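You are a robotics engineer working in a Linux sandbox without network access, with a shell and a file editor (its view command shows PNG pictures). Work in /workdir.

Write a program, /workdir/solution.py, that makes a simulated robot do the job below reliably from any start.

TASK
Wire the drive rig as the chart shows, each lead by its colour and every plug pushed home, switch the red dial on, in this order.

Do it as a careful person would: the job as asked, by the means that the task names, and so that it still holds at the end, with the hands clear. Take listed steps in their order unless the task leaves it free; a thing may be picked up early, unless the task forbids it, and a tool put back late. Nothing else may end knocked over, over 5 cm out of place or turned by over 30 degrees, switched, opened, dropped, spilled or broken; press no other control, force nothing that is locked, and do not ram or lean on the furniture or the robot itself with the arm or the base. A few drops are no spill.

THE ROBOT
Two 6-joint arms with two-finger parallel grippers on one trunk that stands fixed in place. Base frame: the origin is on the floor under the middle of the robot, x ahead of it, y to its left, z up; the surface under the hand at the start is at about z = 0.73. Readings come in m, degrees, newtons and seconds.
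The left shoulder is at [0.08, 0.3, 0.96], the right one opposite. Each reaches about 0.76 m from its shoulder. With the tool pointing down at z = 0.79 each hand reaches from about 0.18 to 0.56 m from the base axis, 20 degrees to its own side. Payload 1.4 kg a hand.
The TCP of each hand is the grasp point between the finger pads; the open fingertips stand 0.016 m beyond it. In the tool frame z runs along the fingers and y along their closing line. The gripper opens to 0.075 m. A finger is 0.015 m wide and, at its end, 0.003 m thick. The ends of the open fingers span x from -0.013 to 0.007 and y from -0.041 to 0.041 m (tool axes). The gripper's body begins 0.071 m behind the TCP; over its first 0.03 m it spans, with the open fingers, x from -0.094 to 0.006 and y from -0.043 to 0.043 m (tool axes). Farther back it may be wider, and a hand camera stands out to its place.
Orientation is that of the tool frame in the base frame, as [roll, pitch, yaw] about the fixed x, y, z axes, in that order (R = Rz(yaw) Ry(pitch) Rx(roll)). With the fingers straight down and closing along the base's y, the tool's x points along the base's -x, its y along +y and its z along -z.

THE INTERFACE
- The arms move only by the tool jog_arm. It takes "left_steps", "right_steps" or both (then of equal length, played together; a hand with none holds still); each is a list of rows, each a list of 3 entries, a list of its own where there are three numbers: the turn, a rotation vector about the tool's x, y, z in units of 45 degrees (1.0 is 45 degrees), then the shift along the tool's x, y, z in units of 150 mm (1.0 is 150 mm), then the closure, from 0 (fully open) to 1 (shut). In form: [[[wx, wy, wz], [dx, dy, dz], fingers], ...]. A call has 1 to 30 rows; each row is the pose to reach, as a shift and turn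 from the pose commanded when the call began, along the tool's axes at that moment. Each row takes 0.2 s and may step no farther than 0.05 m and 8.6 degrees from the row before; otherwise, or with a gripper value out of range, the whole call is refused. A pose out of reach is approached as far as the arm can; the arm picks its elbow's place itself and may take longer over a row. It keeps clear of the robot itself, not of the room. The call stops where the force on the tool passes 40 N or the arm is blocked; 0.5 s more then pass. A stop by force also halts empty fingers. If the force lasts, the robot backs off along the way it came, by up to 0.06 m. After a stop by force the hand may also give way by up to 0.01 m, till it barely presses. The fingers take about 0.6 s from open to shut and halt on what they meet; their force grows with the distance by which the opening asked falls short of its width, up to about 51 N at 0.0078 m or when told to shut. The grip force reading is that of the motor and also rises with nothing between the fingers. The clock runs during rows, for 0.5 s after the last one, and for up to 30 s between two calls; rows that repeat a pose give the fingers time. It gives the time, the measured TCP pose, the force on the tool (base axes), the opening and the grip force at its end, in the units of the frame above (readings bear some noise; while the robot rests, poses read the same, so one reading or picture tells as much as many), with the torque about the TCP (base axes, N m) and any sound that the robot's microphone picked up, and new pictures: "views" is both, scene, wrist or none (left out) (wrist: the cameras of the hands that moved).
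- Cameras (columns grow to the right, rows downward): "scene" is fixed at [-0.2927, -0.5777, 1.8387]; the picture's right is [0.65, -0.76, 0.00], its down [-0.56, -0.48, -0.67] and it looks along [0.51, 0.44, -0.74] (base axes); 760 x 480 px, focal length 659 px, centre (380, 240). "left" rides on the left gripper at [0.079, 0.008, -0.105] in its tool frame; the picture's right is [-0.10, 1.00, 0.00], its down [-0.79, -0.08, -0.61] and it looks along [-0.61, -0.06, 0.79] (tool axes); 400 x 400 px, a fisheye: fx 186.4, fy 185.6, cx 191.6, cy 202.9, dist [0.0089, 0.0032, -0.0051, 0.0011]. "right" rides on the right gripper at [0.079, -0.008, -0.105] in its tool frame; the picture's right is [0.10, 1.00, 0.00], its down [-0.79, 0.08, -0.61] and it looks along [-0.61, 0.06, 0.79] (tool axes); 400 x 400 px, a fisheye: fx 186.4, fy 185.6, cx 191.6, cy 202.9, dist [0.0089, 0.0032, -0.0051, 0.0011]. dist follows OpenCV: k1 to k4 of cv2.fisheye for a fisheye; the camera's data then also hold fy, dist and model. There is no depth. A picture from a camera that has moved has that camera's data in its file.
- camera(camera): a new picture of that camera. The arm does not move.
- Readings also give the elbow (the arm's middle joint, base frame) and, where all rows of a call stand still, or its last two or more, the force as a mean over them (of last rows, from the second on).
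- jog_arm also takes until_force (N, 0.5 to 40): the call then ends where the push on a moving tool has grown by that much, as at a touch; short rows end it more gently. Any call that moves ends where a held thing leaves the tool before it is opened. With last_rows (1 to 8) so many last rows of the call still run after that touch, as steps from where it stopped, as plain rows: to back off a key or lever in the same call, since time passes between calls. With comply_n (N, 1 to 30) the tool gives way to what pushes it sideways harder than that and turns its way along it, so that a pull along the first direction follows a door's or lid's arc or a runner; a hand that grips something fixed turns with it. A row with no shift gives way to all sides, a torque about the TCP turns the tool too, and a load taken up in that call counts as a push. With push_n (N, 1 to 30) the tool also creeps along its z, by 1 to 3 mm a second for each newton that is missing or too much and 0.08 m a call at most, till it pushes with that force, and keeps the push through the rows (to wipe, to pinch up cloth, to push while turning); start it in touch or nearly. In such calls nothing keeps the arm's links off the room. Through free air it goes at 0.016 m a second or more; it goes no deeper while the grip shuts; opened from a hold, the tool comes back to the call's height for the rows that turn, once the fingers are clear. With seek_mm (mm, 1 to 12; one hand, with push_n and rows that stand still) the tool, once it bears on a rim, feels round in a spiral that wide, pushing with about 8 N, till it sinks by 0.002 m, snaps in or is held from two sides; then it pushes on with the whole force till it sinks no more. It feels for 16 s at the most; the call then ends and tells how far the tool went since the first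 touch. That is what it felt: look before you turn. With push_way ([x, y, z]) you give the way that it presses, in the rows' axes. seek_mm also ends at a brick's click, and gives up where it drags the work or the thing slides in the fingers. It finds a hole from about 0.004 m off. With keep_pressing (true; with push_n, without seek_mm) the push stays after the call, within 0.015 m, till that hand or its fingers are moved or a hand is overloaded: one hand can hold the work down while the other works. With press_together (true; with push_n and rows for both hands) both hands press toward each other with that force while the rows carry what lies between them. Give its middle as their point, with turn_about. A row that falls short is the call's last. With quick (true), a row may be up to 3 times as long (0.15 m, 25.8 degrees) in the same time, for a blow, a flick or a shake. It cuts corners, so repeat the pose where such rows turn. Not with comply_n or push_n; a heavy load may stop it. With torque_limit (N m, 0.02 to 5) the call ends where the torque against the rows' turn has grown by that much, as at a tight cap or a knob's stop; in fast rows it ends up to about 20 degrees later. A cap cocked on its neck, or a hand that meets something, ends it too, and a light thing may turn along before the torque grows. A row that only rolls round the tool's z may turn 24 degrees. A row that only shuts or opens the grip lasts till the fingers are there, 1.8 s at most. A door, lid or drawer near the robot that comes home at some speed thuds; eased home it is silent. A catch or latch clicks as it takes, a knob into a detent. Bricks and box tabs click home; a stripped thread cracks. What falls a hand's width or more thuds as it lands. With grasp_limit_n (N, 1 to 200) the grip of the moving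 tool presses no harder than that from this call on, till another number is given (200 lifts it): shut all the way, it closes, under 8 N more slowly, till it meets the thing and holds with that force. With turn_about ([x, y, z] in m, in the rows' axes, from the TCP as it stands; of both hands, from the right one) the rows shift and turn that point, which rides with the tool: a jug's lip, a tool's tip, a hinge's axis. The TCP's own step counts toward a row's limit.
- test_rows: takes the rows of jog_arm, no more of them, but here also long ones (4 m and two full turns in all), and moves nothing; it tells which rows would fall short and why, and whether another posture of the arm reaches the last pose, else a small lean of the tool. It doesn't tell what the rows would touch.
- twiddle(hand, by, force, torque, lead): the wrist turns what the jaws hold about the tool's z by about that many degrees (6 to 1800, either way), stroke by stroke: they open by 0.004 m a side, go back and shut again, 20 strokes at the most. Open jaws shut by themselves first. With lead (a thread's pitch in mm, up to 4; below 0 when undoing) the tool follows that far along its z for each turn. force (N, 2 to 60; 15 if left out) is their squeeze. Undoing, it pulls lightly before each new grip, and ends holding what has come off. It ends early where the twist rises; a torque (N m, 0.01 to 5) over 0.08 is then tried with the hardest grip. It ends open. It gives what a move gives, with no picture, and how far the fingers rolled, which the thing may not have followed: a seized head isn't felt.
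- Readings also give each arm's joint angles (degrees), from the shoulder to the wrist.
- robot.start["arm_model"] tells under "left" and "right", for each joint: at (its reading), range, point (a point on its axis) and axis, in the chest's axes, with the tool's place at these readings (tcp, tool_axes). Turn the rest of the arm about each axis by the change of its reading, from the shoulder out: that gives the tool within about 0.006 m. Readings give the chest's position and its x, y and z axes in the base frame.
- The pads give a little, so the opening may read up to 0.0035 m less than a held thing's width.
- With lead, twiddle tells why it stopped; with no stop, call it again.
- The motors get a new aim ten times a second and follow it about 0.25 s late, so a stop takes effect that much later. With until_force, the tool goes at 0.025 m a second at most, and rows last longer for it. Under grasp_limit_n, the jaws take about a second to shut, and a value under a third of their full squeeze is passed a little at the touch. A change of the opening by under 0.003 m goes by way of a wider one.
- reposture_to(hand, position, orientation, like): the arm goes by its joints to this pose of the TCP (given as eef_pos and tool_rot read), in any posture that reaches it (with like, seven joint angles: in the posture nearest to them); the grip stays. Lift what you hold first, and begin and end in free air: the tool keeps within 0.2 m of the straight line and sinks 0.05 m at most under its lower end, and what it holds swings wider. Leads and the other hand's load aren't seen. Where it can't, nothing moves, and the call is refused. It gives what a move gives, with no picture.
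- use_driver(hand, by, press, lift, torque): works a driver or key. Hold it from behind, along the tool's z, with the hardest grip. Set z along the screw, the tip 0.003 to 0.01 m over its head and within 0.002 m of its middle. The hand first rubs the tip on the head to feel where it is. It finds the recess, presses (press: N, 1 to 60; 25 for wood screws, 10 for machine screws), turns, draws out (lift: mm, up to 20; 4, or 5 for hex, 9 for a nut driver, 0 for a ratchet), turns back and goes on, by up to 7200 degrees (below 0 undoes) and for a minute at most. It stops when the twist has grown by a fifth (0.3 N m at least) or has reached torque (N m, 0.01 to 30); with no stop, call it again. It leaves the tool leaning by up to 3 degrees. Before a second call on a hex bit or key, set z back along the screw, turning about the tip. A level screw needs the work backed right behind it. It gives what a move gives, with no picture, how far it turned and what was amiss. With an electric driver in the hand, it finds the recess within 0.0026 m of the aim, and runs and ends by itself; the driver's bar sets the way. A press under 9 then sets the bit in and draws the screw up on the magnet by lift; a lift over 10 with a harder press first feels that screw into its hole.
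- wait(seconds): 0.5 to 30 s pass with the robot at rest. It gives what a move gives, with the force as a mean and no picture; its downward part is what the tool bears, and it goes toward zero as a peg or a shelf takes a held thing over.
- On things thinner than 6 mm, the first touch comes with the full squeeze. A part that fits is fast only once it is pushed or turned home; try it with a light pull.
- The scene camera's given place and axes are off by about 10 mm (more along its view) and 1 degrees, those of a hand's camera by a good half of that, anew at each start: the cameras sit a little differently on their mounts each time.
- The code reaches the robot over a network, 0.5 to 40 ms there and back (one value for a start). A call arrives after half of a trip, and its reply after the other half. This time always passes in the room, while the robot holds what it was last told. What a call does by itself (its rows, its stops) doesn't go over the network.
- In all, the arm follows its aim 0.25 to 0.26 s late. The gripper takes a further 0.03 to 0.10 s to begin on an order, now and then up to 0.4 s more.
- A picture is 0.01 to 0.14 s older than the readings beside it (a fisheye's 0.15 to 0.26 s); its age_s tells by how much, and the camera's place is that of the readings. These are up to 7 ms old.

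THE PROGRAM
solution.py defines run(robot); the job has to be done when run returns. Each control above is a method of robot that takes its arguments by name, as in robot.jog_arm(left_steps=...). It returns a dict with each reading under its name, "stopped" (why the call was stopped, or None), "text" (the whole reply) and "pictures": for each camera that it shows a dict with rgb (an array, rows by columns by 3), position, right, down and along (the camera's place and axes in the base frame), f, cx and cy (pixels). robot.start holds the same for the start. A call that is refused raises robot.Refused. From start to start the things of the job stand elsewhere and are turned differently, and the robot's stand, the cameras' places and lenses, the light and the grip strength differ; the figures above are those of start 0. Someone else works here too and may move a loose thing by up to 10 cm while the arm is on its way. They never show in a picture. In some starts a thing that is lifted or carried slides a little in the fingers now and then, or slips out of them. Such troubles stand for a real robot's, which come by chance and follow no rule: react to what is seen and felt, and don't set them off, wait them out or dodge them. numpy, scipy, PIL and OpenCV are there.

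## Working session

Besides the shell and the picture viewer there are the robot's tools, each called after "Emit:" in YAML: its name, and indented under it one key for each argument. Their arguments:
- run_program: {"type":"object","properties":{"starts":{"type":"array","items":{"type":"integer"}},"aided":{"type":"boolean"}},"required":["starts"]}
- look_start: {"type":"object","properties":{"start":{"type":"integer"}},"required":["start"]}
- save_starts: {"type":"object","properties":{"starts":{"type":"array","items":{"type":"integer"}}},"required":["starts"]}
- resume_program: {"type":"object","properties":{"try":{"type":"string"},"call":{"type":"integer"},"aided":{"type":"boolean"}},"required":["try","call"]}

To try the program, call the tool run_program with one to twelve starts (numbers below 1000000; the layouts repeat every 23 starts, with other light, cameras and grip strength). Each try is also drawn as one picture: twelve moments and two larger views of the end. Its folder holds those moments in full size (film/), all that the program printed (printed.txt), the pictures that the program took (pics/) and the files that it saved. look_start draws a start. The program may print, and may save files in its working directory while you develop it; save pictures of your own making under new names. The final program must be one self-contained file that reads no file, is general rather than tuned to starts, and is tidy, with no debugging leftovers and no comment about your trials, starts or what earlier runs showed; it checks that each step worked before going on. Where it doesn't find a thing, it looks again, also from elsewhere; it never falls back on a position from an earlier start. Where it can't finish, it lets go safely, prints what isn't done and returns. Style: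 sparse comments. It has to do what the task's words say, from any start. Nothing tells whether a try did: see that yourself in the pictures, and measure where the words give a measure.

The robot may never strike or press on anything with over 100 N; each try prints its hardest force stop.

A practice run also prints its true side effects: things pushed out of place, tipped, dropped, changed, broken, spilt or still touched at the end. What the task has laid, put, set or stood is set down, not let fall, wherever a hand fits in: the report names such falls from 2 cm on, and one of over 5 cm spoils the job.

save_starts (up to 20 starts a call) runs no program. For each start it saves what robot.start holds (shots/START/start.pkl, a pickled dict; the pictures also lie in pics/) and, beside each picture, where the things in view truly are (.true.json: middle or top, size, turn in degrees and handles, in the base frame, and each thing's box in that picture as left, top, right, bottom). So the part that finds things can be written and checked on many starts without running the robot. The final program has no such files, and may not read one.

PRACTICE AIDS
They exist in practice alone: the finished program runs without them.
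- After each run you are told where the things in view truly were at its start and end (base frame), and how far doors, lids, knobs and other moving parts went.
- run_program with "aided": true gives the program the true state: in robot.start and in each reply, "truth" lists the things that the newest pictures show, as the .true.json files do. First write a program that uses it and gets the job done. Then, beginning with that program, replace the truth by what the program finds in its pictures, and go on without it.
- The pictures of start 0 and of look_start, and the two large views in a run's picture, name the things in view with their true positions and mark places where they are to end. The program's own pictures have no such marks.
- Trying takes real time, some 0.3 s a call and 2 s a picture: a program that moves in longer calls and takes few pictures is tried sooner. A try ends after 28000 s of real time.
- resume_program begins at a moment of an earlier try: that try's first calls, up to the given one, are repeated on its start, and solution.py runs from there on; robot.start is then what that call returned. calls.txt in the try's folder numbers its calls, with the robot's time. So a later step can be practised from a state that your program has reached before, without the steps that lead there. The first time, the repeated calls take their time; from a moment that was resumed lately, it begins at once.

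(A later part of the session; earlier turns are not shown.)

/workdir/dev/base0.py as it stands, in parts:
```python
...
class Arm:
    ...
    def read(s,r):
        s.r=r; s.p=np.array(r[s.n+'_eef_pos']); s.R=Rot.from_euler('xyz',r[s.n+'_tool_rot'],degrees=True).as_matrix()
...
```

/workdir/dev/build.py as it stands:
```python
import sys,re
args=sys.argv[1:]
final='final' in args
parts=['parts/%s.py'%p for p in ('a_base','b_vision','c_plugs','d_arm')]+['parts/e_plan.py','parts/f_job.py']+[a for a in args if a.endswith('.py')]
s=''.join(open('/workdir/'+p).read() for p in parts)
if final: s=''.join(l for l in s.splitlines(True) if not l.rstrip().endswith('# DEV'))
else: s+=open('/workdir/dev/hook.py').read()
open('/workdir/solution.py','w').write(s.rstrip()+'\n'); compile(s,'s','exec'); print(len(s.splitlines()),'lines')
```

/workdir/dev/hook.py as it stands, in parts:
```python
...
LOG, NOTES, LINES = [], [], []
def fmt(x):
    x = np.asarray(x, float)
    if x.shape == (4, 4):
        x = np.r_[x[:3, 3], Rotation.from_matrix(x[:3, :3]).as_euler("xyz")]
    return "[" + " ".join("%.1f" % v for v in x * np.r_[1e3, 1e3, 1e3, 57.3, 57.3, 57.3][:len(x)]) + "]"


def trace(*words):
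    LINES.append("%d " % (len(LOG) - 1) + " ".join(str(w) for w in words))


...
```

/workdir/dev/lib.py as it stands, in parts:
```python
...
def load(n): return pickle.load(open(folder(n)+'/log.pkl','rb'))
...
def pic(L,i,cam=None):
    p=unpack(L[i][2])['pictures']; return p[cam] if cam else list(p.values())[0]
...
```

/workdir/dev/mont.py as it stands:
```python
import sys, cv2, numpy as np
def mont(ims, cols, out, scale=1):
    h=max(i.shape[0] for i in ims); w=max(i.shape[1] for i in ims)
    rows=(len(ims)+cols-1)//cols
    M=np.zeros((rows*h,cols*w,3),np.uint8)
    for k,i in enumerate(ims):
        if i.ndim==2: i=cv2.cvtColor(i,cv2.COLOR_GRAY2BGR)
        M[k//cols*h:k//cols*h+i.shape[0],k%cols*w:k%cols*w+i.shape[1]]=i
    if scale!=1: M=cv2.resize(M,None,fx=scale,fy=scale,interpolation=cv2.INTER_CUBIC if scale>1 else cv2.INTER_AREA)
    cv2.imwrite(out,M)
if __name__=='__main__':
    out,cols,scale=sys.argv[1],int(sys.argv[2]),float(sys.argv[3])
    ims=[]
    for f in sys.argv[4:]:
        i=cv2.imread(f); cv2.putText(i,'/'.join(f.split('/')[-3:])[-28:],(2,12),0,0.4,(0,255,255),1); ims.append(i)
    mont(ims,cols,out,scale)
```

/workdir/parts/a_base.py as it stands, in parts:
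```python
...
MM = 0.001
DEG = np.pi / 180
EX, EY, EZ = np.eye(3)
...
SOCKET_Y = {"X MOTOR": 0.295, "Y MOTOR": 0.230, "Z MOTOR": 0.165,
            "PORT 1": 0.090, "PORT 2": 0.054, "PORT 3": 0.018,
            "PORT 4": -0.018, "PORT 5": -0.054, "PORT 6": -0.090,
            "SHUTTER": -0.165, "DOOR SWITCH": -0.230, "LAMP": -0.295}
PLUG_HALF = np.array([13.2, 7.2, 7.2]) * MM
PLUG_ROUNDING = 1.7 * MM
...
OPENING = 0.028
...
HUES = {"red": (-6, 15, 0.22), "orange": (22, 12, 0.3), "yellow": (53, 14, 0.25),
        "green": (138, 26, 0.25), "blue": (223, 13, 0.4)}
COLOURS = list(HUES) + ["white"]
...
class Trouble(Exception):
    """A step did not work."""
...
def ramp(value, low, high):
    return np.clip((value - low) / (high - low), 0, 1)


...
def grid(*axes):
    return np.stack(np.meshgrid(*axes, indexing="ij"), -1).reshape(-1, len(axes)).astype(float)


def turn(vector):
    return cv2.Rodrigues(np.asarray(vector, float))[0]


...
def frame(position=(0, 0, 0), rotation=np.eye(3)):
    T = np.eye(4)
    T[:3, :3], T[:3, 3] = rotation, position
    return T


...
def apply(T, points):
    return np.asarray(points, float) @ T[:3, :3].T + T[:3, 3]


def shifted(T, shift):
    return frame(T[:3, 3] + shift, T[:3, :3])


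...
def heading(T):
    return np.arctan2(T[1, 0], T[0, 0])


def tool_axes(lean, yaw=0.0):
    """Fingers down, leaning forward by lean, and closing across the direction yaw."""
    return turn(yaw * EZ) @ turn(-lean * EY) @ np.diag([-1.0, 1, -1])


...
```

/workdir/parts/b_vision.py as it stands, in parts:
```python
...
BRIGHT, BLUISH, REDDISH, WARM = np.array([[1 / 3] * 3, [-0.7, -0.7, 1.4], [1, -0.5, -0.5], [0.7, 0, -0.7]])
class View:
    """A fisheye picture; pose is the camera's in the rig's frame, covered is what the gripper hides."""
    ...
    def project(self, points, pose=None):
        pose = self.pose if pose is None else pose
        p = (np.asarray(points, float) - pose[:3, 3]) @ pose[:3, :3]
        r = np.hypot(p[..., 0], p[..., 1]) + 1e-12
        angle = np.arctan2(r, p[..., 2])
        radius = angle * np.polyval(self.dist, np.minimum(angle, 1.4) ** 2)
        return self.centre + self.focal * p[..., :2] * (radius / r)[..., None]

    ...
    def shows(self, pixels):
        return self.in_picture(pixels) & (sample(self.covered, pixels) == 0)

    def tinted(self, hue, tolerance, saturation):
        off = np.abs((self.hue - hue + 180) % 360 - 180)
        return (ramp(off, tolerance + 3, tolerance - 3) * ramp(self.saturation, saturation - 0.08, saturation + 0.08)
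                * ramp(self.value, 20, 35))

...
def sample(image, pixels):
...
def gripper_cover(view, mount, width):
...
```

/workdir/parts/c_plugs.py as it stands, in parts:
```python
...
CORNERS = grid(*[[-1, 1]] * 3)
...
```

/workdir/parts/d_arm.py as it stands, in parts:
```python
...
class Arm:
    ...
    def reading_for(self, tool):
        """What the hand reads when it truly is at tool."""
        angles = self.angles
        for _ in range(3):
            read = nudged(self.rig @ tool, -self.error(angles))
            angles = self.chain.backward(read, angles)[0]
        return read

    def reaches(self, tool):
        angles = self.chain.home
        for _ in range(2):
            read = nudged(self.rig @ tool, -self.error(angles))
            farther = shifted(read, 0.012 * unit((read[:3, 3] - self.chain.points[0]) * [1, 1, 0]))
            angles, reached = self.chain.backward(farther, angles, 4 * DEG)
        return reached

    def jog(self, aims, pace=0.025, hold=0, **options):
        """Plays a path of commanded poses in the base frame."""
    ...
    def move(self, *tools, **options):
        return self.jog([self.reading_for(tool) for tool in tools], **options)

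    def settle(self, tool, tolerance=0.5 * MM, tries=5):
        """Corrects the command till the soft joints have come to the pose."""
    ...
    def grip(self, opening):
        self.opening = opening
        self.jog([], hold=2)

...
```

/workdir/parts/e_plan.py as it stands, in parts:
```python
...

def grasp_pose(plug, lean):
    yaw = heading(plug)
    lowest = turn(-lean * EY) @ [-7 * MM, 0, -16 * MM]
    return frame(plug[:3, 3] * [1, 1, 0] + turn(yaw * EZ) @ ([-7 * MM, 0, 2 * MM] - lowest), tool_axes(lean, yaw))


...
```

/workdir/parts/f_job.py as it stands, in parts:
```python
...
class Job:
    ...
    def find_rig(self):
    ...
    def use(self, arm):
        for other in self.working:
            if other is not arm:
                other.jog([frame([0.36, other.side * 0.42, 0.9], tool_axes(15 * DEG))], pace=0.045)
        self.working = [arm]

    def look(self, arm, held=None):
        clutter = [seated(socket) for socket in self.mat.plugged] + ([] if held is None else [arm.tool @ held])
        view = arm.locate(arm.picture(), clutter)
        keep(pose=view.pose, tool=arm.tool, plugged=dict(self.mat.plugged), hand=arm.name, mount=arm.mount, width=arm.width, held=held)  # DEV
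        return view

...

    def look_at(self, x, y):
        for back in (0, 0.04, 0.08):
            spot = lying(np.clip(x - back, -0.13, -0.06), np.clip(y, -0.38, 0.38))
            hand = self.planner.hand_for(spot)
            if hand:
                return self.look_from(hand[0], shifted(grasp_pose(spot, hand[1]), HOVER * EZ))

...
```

View /workdir/v/a.png

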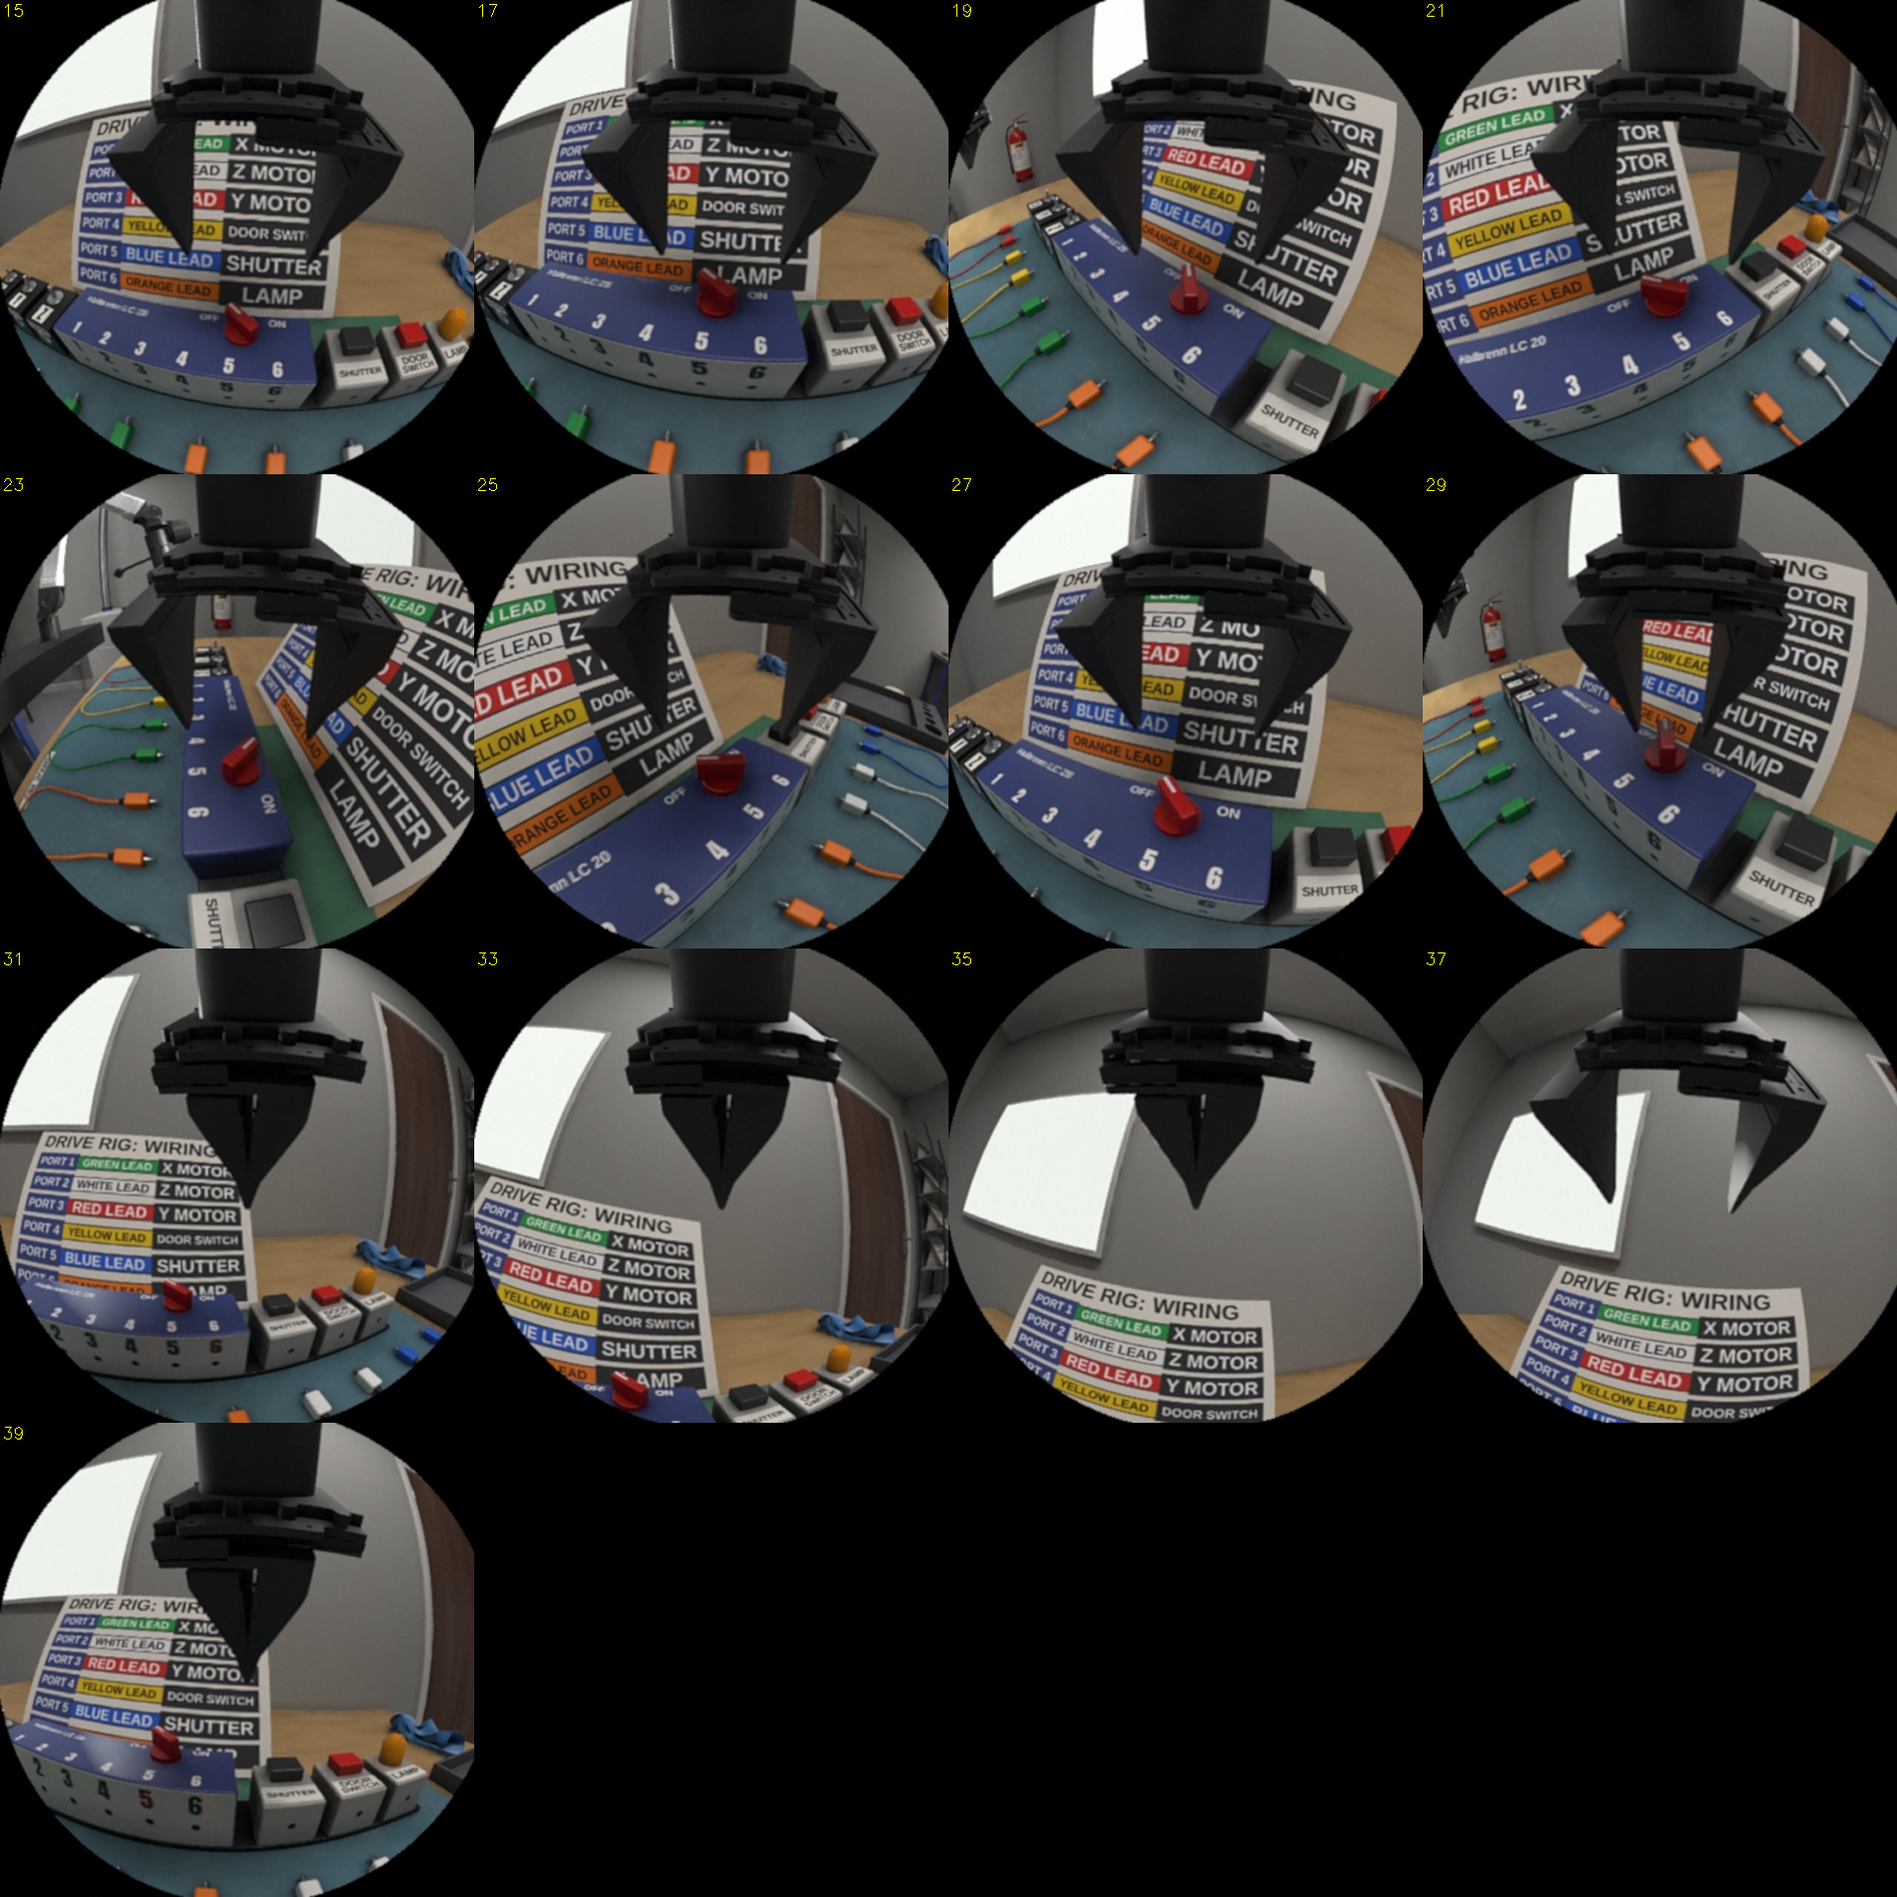

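```bash
cd /workdir/dev && cat > t3.py <<'E'
from lib import *
from scipy.optimize import minimize
L,N=load('014_start2'); V=[]
for n in N:
    if n['call'] in(15,17,19,21,23,25,27,31,39) and 'tool' in n:
        v=View(pic(L,n['call'])); v.pose=n['pose']; V.append(v); v.red=np.clip((v.smooth@REDDISH+10)/35,0,1)
S=6
def model(p):
    x,y,r,h,l,w,H,a=p; c=np.array([x,y,71.3])
    disc=np.array([c+[r*np.cos(t),r*np.sin(t),z] for t in np.linspace(0,6.28,30) for z in(0,h)])*MM
    bar=(c+((CORNERS+[0,0,1])*[l,w,H/2])@turn(a*DEG*EZ).T)*MM
    return disc,bar
def mask(v,p):
    m=np.zeros((64*S,64*S),np.uint8)
    for P in model(p): cv2.fillConvexPoly(m,cv2.convexHull((((v.project(P)-v.o+.5)*S-.5)*16).astype(np.int32)),255,cv2.LINE_AA,4)
    return m
for v in V:
    v.o=(v.project([.046,-.062,.082])-32).astype(int); v.crop=lambda im,v=v: cv2.resize(im[v.o[1]:v.o[1]+64,v.o[0]:v.o[0]+64],None,fx=S,fy=S,interpolation=cv2.INTER_CUBIC); v.e=v.crop(v.red.astype(np.float32))-.5
f=lambda p:-sum((mask(v,p)/255*v.e).sum() for v in V)
p=np.array([42,-62,13,6,13,4,22,35.])
for k in range(2): p=minimize(f,p,method='Powell',options=dict(xtol=.05,direc=np.eye(8))).x
print(p)
ims=[]
for v in V:
    im=v.crop(v.rgb[:,:,::-1].copy()); im=np.clip(im*1.6,0,255).astype(np.uint8); cv2.drawContours(im,cv2.findContours((mask(v,p)>127).astype(np.uint8),0,1)[0],-1,(0,255,0),1); ims.append(im[::-1,::-1].copy())
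mont(ims[:8],4,'/workdir/v/a.png')
E
python t3.py
```

```text
[ 45.4 -59.5  14.1   6.3  15.3   5.2  24.2  45.1]
```

View /workdir/v/a.png

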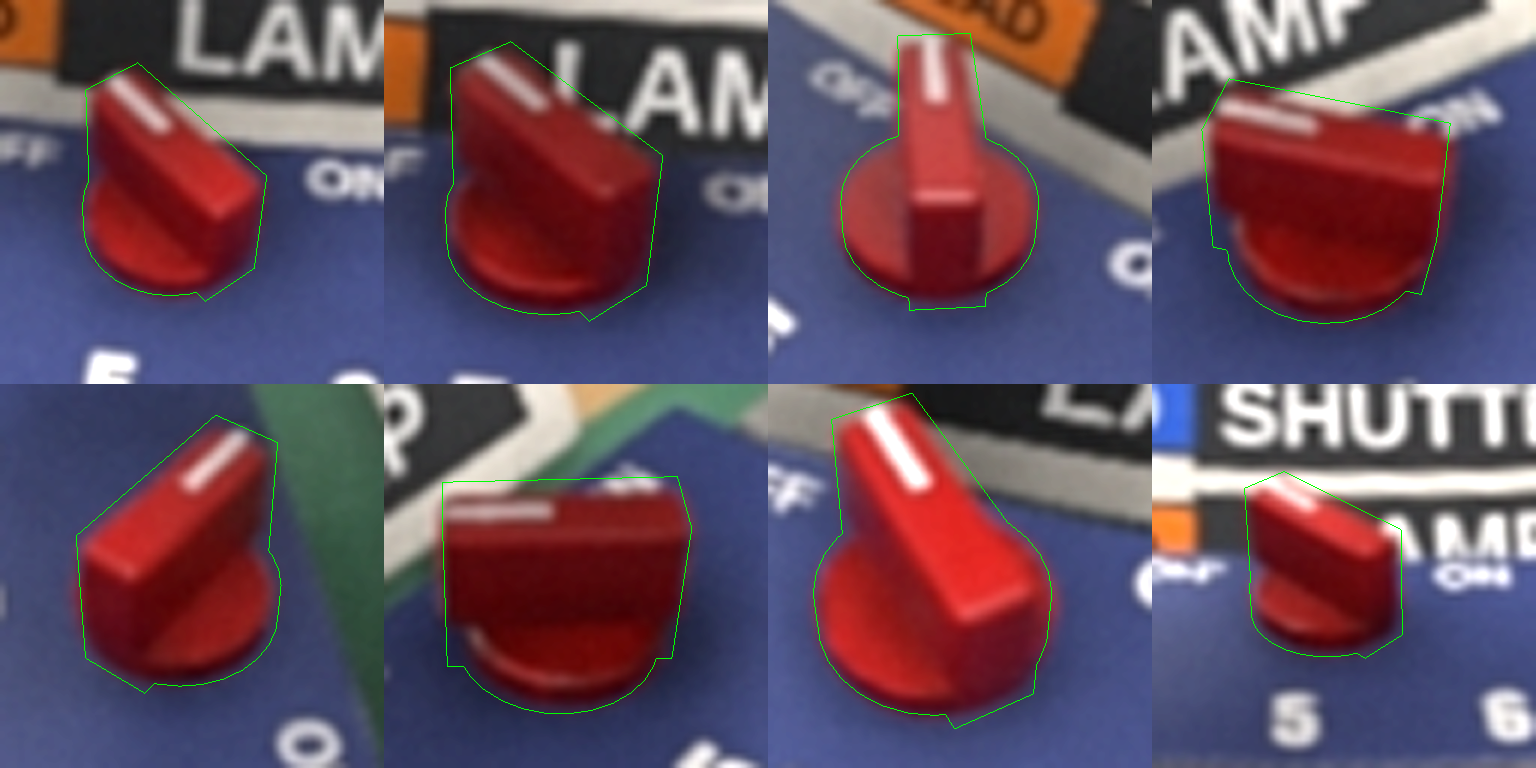

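```bash
cd /workdir/dev && cat > t4.py <<'E'
from lib import *
from scipy.optimize import minimize
L,N=load('014_start2'); V={}
for n in N:
    if 'tool' in n:
        v=View(pic(L,n['call'])); v.pose=n['pose']; v.covered=cv2.dilate(gripper_cover(v,n['mount'],n['width']),np.ones((9,9),np.uint8)); V[n['call']]=v
def pts(p,us,ws):
    x0,tilt,yaw=p; U,W=np.meshgrid(us,ws)
    R=turn(yaw*DEG*EZ)@turn(tilt*DEG*EY)
    return (np.array([x0,0,150])+U[...,None]*R[:,1]+W[...,None]*R[:,2])*MM
def f(p,blur):
    P=pts(p,np.arange(140,-140,-2.),np.arange(100,-90,-2.)); A=[];M=[]
    for k in(15,17,21,23,25,27,31,39):
        v=V[k];px=v.project(P); a=cv2.GaussianBlur(sample(v.smooth.mean(2),px),(0,0),blur); m=v.shows(px); A.append((a-a[m].mean())/a[m].std()); M.append(m)
    A=np.array(A);M=np.array(M); mean=(A*M).sum(0)/np.maximum(M.sum(0),1); return ((A-mean)**2*M).sum()/M.sum()
p=min(grid(np.arange(130,220,6),np.arange(10,40,5),[0]),key=lambda p:f(p,2))
p=minimize(f,p,args=(.7,),method='Powell').x; print(p,f(p,.7))
P=pts(p,np.arange(220,-220,-.75),np.arange(200,-200,-.75))
mont([sample(V[k].rgb,V[k].project(P))[:,:,::-1].copy() for k in(15,31,33)],3,'/workdir/v/a.png')
E
python t4.py
```

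```text
[218.3  30.5   0.9] 0.1329829670556711
```

View /workdir/v/a.png

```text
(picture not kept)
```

```bash
cd /workdir && cat > parts/c2_chart.py <<'E'
# ---------------------------------------------------------------- the chart and the dial

BOARD = frame([0.218, 0.03, 0.15], turn(30.5 * DEG * EY) @ np.array([-EY, -EZ, EX]).T)
ROW_TOPS = np.round(12 + 41.3 * np.arange(6)).astype(int)


def find_table(view):
    """The chart's table seen squarely, a pixel to the millimetre, or None."""
    model = np.ones((264, 408), np.float32)
    for top in ROW_TOPS:
        model[top:top + 34, 12:103], model[top + 4:top + 30, 103:254], model[top:top + 34, 254:396] = 0.3, 0.6, 0.25
    pixels = view.project(apply(BOARD, grid(np.arange(-260, 300), np.arange(-380, 380), [0])[:, [1, 0, 2]] * MM))
    board = sample(view.rgb, pixels.reshape(560, 760, 2)).astype(np.float32)
    ground = cv2.medianBlur(np.minimum(board.min(2), 200).astype(np.uint8), 7).astype(np.float32)
    matches = []
    for scale in np.arange(0.76, 1.3, 0.03):
        scores = cv2.matchTemplate(ground, cv2.resize(model, None, fx=scale, fy=scale), cv2.TM_CCOEFF_NORMED)
        matches.append((scores.max(), scale, *cv2.minMaxLoc(scores)[3]))
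    _, scale, left, top = max(matches)
    try:
        fit, warp = cv2.findTransformECC(model, ground, np.float32([[scale, 0, left], [0, scale, top], [0, 0, 1]]),
                                         cv2.MOTION_HOMOGRAPHY, (cv2.TERM_CRITERIA_COUNT, 30, 0), None, 9)
    except cv2.error:
        return None
    trace("table", "%.2f %.2f" % (fit, scale), left, top)  # DEV
    if fit < 0.6:
        return None
    return cv2.warpPerspective(board, warp, model.shape[::-1], flags=cv2.INTER_LINEAR | cv2.WARP_INVERSE_MAP)


def lettering(cell):
    """The light letters of a cell, cut out and brought to one height; a row for each column."""
    ink = ramp(cell, *np.percentile(cell, (20, 97)) + [0, 1]).astype(np.float32)
    rows, columns = np.flatnonzero(ink.mean(1) >= 0.4 * ink.mean(1).max()), np.flatnonzero(ink.max(0) >= 0.5 * ink.max())
    ink = ink[rows[0]:rows[-1] + 1, columns[0]:columns[-1] + 1]
    ink = cv2.resize(ink, (max(20 * ink.shape[1] // ink.shape[0], 1), 20), interpolation=cv2.INTER_AREA)
    return ink.T


def unlikeness(letters, word):
    """How badly letters match a word, which may be stretched unevenly."""
    drawn = cv2.putText(np.zeros((90, 90 + 60 * len(word)), np.uint8), word, (20, 70), cv2.FONT_HERSHEY_SIMPLEX, 2.5, 255, 9)
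    drawn = cv2.GaussianBlur(lettering(drawn), (0, 0), 1.3)
    total = np.r_[0, np.full(len(drawn) - 1, np.inf)]
    for costs in ((letters[:, None] - drawn) ** 2).mean(2):
        padded = np.r_[np.inf, np.inf, total]
        total = costs + np.minimum(padded[1:-1], np.minimum(total, padded[:-2]) + 0.02)
    return min(total[-1] / len(letters), 0.3)


def chart_costs(table):
    """For each row, how badly it matches each lead colour and each device."""
    paper = np.median([table[top + 37, 20:390] for top in ROW_TOPS[:5]], axis=(0, 1))
    costs = np.zeros((2, 6, 6))
    for row, top in enumerate(ROW_TOPS):
        cell = table[top + 7:top + 27, 106:251].reshape(-1, 3) / paper
        hue, saturation, _ = cv2.cvtColor(cell[None].astype(np.float32), cv2.COLOR_RGB2HSV)[0].T
        tint = (saturation * np.exp(1j * hue * DEG))[saturation >= np.median(saturation)].mean()
        tint /= max(abs(tint), 0.4)
        costs[0, row] = [abs(tint - np.exp(1j * HUES[colour][0] * DEG)) if colour in HUES else 2 * abs(tint) for colour in COLOURS]
        letters = lettering(table[top + 4:top + 30, 258:392].mean(2))
        costs[1, row] = [50 * unlikeness(letters, device) for device in DEVICES]
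    return costs


def assignment(costs):
    """The best column for each row, and by how much the next best choice is worse."""
    rows, columns = linear_sum_assignment(costs)
    others = []
    for row in rows:
        barred = costs.copy()
        barred[row, columns[row]] = 1e6
        others.append(barred[linear_sum_assignment(barred)].sum())
    return columns, min(others) - costs[rows, columns].sum()


def dial_angle(view):
    """Where the white pointer on the dial's red bar points, or None if it does not show."""
    poses = grid(np.arange(-3, 3.1, 0.75) * MM, np.arange(-3, 3.1, 0.75) * MM, np.arange(-90, 91, 1.5) * DEG)

    def mean(image, along, across):
        places = grid(along, across) @ [MM, 1j * MM] * np.exp(1j * poses[:, 2:]) + poses[:, :1] + 1j * poses[:, 1:2]
        return sample(image, view.project(DIAL + np.stack([places.real, places.imag, 0 * places.real], -1))).mean(1)

    red = (view.saturation * view.tinted(-6, 22, 0)).astype(np.float32)
    bar = mean(red, np.arange(-13, 14, 2), [-3, 3]) + mean(red, np.arange(-13, 0, 2), [0])
    scores = bar / 2 - mean(red, np.arange(4, 14), [0])
    trace("dial", fmt(np.r_[poses[scores.argmax(), :2], 0, poses[scores.argmax(), 2]]), "%.2f" % scores.max())  # DEV
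    return poses[scores.argmax(), 2] if scores.max() > 0.12 else None


E
python - <<'E'
import re
p='/workdir/parts/a_base.py'; s=open(p).read()
s=s.replace('''PLUG_HALF = np''','''DEVICES = [socket for socket in SOCKET_Y if not socket.startswith("PORT")]
DIAL = np.array([45, -59.7, 94.5]) * MM
DIAL_ON = -45 * DEG
PLUG_HALF = np''',1); open(p,'w').write(s)
for p in('/workdir/dev/build.py','/workdir/dev/lib.py'):
    s=open(p).read().replace("'c_plugs',","'c_plugs','c2_chart',"); open(p,'w').write(s)
p='/workdir/parts/f_job.py'; s=open(p).read()
s=s.replace('''    def look_at(self''','''    def read_chart(self):
        """The two sockets of each lead; pictures are added till the reading is beyond doubt."""
        costs, readings = 0, 0
        for x, y, z in ((0.06, 0.0, 0.28), (0.03, 0.05, 0.3), (0.0, 0.1, 0.32), (-0.04, 0.03, 0.33)):
            for arm in self.arms[::-1]:
                tool = frame([x, arm.side * y, z], tool_axes(45 * DEG))
                if not arm.reaches(tool):
                    continue
                self.use(arm)
                arm.opening = 0.005
                arm.move(tool, pace=0.04, hold=3)
                table = find_table(self.look(arm))
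                if table is None:
                    continue
                costs, readings = costs + chart_costs(table), readings + 1
                (colours, colour_lead), (devices, device_lead) = map(assignment, costs)
                trace("chart", colours, devices, "%.2f %.2f" % (colour_lead, device_lead))  # DEV
                if readings >= 2 and min(colour_lead, device_lead) > 0.4:
                    return {COLOURS[colour]: (f"PORT {row + 1}", DEVICES[device])
                            for row, (colour, device) in enumerate(zip(colours, devices))}
        raise Trouble("the chart cannot be read")

    def hand_for_dial(self, angle):
        """The arm and lean that turn the dial farthest from angle toward ON, and the angles on the way."""
        options = []
        for lean in np.array([22, 28, 35, 42, 50]) * DEG:
            for arm in self.arms:
                way = itertools.takewhile(lambda a: arm.reaches(dial_grasp(a, lean)), np.linspace(angle, DIAL_ON, 13))
                options.append((arm, lean, list(way)))
        arm, lean, way = max(options, key=lambda option: len(option[2]) - 8 * option[1])
        if not way:
            raise Trouble("no hand reaches the dial")
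        return arm, lean, way

    def switch_on(self):
        angle, turns = -DIAL_ON, 0
        for attempt in range(8):
            arm, lean, way = self.hand_for_dial(angle)
            self.use(arm)
            arm.opening = OPENING
            above = shifted(dial_grasp(angle, lean), (0.035 + 0.01 * (attempt % 3)) * EZ)
            arm.move(shifted(arm.tool, max(above[2, 3] - arm.tool[2, 3], 0) * EZ), above, hold=3)
            seen = dial_angle(self.look(arm))
            if seen is None:
                angle = (-1) ** attempt * 15 * DEG
            elif abs(seen - DIAL_ON) < 6 * DEG:
                return
            elif abs(seen - angle) > 8 * DEG:
                angle = seen
            else:
                self.turn_dial(arm, [dial_grasp(a, lean) for a in way])
                angle = way[-1]
        raise Trouble("the dial is not on")

    def turn_dial(self, arm, path):
        arm.move(shifted(path[0], 0.006 * EZ), pace=0.008, hold=1)
        arm.settle(path[0], 1.5 * MM, 3)
        arm.opening = 0
        arm.jog([], hold=2, grasp_limit_n=20)
        trace("dial grip", arm.width, fmt(arm.tool)); self.look(arm)  # DEV
        lag = (arm.aim - arm.read)[:3, 3]
        arm.jog([shifted(arm.reading_for(tool), lag) for tool in path[1:]], hold=2, torque_limit=0.6)
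        trace("dial turned", arm.width, fmt(arm.tool), arm.heard); self.look(arm)  # DEV
        arm.jog([arm.read])
        arm.grip(OPENING)
        arm.move(shifted(arm.tool, 0.04 * EZ), pace=0.01)

    def look_at(self''',1); open(p,'w').write(s)
p='/workdir/parts/e_plan.py'; s=open(p).read()
s=s.replace('''def grasp_pose(plug, lean):
    yaw = heading(plug)
    lowest = turn(-lean * EY) @ [-7 * MM, 0, -16 * MM]
    return frame(plug[:3, 3] * [1, 1, 0] + turn(yaw * EZ) @ ([-7 * MM, 0, 2 * MM] - lowest), tool_axes(lean, yaw))
''','''def fingertips_at(place, yaw, lean, back):
    """The tool pose whose lowest fingertip corner lies back behind place."""
    lowest = turn(-lean * EY) @ [-7 * MM, 0, -16 * MM]
    return frame(place - turn(yaw * EZ) @ (lowest + back * EX), tool_axes(lean, yaw))


def grasp_pose(plug, lean):
    return fingertips_at(plug[:3, 3] * [1, 1, 0] + 2 * MM * EZ, heading(plug), lean, 7 * MM)


def dial_grasp(angle, lean):
    return fingertips_at(DIAL - 14 * MM * EZ, angle, lean, 2 * MM)
''',1); open(p,'w').write(s)
E
cat > dev/x2.py <<'E'


def run(robot):
    job = Job(robot)
    job.find_rig()
    try:
        print(job.read_chart())
    except Trouble as t:
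        print(t)
    job.switch_on()
    job.use(None)
E
python dev/build.py dev/x2.py; cd dev; cat > t5.py <<'E'
from lib import *
L,N=load('014_start2'); ims=[]
for n in N:
    if 'tool' in n:
        v=View(pic(L,n['call'])); v.pose=n['pose']; dial_angle(v)
        if n['call']in(31,33,39):
            t=find_table(v)
            if t is not None:
                c=chart_costs(t); print(assignment(c[0]),assignment(c[1])); ims.append(t[:,:,::-1].astype(np.uint8))
print('\n'.join(LINES)); print(c); mont(ims,3,'/workdir/v/a.png'); print(cv2.__version__)
E
python t5.py
```

```text
1363 lines
-1 dial [-0.8 -3.0 0.0 -40.5] 0.64
-1 dial [-1.5 -3.0 0.0 -48.0] 0.62
-1 dial [-3.0 3.0 0.0 78.0] 0.50
-1 dial [-0.8 -3.0 0.0 -31.5] 0.65
-1 dial [-3.0 0.0 0.0 88.5] 0.64
-1 dial [-1.5 -2.3 0.0 -54.0] 0.66
-1 dial [0.8 0.8 0.0 45.0] 0.65
-1 dial [2.3 -3.0 0.0 10.5] 0.43
-1 dial [3.0 -3.0 0.0 -27.0] 0.56
-1 table 0.49 1.00 174 174
-1 dial [0.8 -3.0 0.0 -42.0] 0.63
-1 table 0.30 1.00 174 89
-1 dial [-3.0 -3.0 0.0 -90.0] 0.00
-1 dial [-3.0 -3.0 0.0 -90.0] 0.00
-1 dial [3.0 -3.0 0.0 -28.5] 0.49
-1 table 0.53 1.00 174 174Traceback (most recent call last):
  File "/workdir/dev/t5.py", line 10, in <module>
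    print('\n'.join(LINES)); print(c); mont(ims,3,'/workdir/v/a.png'); print(cv2.__version__)
                                   ^
NameError: name 'c' is not defined
```

```bash
cd /workdir && python - <<'E'
p='/workdir/parts/c2_chart.py'; s=open(p).read()
s=s.replace("ground = cv2.medianBlur(np.minimum(board.min(2), 200).astype(np.uint8), 7).astype(np.float32)","ground = np.minimum(board.mean(2), 200)")
s=s.replace('''        model[top:top + 34, 12:103], model[top + 4:top + 30, 103:254], model[top:top + 34, 254:396] = 0.3, 0.6, 0.25
''','''        model[top:top + 34, 12:103] = model[top:top + 34, 254:396] = 0.3
        model[top + 4:top + 30, 103:254] = model[top + 9:top + 25, 18:390] = 0.6
''')
a=s.index("    red = (view.sat"); b=s.index('    trace("dial"')
s=s[:a]+'''    red, pale = view.tinted(-6, 22, 0.3), np.log(view.smooth[..., 1] + 20)
    pointer = np.arange(4, 14)
    flanks = np.maximum(mean(pale, pointer, [-3]), mean(pale, pointer, [3]))
    scores = (mean(pale, pointer, [0]) - flanks) * mean(red, np.arange(-13, 14, 2), [-3, 0, 3]) ** 2
'''+s[b:]
open(p,'w').write(s)
E
cd dev; python t5.py
```

```text
-1 dial [0.0 0.8 0.0 37.5] 0.48
-1 dial [0.8 0.8 0.0 40.5] 0.50
-1 dial [-1.5 0.0 0.0 40.5] 0.54
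-1 dial [0.8 1.5 0.0 34.5] 0.32
-1 dial [-1.5 -1.5 0.0 46.5] 0.62
-1 dial [-1.5 0.8 0.0 -88.5] 0.17
-1 dial [-0.8 0.0 0.0 40.5] 0.88
-1 dial [0.0 0.8 0.0 42.0] 0.30
-1 dial [-3.0 0.8 0.0 16.5] 0.17
-1 table 0.59 1.00 173 174
-1 dial [-0.8 0.8 0.0 30.0] 0.42
-1 table 0.12 1.00 174 130
-1 dial [-3.0 -3.0 0.0 -90.0] -0.00
-1 dial [-3.0 -3.0 0.0 -90.0] -0.00
-1 dial [-0.8 0.0 0.0 34.5] 0.27
-1 table 0.57 1.00 174 174Traceback (most recent call last):
  File "/workdir/dev/t5.py", line 10, in <module>
    print('\n'.join(LINES)); print(c); mont(ims,3,'/workdir/v/a.png'); print(cv2.__version__)
                                   ^
NameError: name 'c' is not defined
```

```bash
cd /workdir && python - <<'E'
p='/workdir/parts/c2_chart.py'; s=open(p).read()
s=s.replace("fit < 0.6","fit < 0.5")
s=s[:s.index("def dial_angle")]+'''def dial_angle(view):
    """Where the white pointer on the dial's red bar points, or None if the dial does not show."""
    corner = view.project(DIAL - 0.01 * EZ) - 36
    red = sample(view.tinted(-6, 18, 0.33), corner + grid(np.arange(216), np.arange(216)).reshape(216, 216, 2) / 3)
    rim = 13.5 * np.exp(1j * np.arange(0, 360, 15) * DEG)
    shapes = [([[p.real, p.imag, z] for p in rim for z in (-22, -17)], 1),
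              (grid([-15, 15], [-4.8, 4.8], [-17, 0]), 1), (grid([2.5, 14.5], [-1.3, 1.3], [0]), 0)]
    matches = []
    for angle in np.arange(-90, 91, 1.5) * DEG:
        drawn = np.zeros_like(red)
        for points, redness in shapes:
            pixels = 3 * (view.project(DIAL + MM * np.array(points) @ turn(angle * EZ).T) - corner)
            cv2.fillConvexPoly(drawn, cv2.convexHull(pixels[:, ::-1].round().astype(np.int32)), redness)
        matches.append((cv2.matchTemplate(red, drawn[12:-12, 12:-12], cv2.TM_CCOEFF_NORMED).max(), angle))
    likeness, angle = max(matches)
    trace("dial", "%.1f %.2f" % (angle / DEG, likeness))  # DEV
    return angle if likeness > 0.7 else None


'''
open(p,'w').write(s)
E
python dev/build.py dev/x2.py; cd dev; python t5.py
```

```text
1368 lines
(array([3, 5, 0, 2, 4, 1]), np.float64(0.7400309023306801)) (array([0, 2, 1, 4, 3, 5]), np.float64(0.9997477644909303))
(array([3, 5, 0, 2, 4, 1]), np.float64(0.10869836174639813)) (array([5, 2, 1, 4, 3, 0]), np.float64(0.04525506253652978))
-1 dial 43.5 0.97
-1 dial 42.0 0.97
-1 dial 45.0 0.98
-1 dial 40.5 0.96
-1 dial 46.5 0.97
-1 dial 37.5 0.95
-1 dial 43.5 0.97
-1 dial 43.5 0.97
-1 dial 40.5 0.95
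-1 table 0.59 1.00 173 174
-1 dial 39.0 0.95
-1 table 0.12 1.00 174 130
-1 dial 90.0 0.00
-1 dial 90.0 0.00
-1 dial 43.5 0.96
-1 table 0.57 1.00 174 174
[[[ 1.9  1.7  1.3  0.   1.4  2. ]
  [ 1.1  1.1  1.1  1.   0.9  0.2]
  [ 0.1  0.4  0.9  1.9  1.9  2. ]
  [ 0.9  0.5  0.1  1.4  2.   2. ]
  [ 1.8  2.   2.   1.4  0.   2. ]
  [ 1.3  1.4  1.5  1.2  0.6  1. ]]

 [[12.3 13.3 13.  10.3 15.   5.7]
  [ 4.4  5.1  4.5  6.3 15.   4.9]
  [ 3.1  2.6  3.8  5.3  8.4  6.1]
  [ 3.2  4.1  4.   3.5  2.4  3.9]
  [ 4.1  4.2  4.2  1.8  5.4  5.3]
  [ 4.4  4.3  4.5  5.1  7.5  4.7]]]
4.12.0
```

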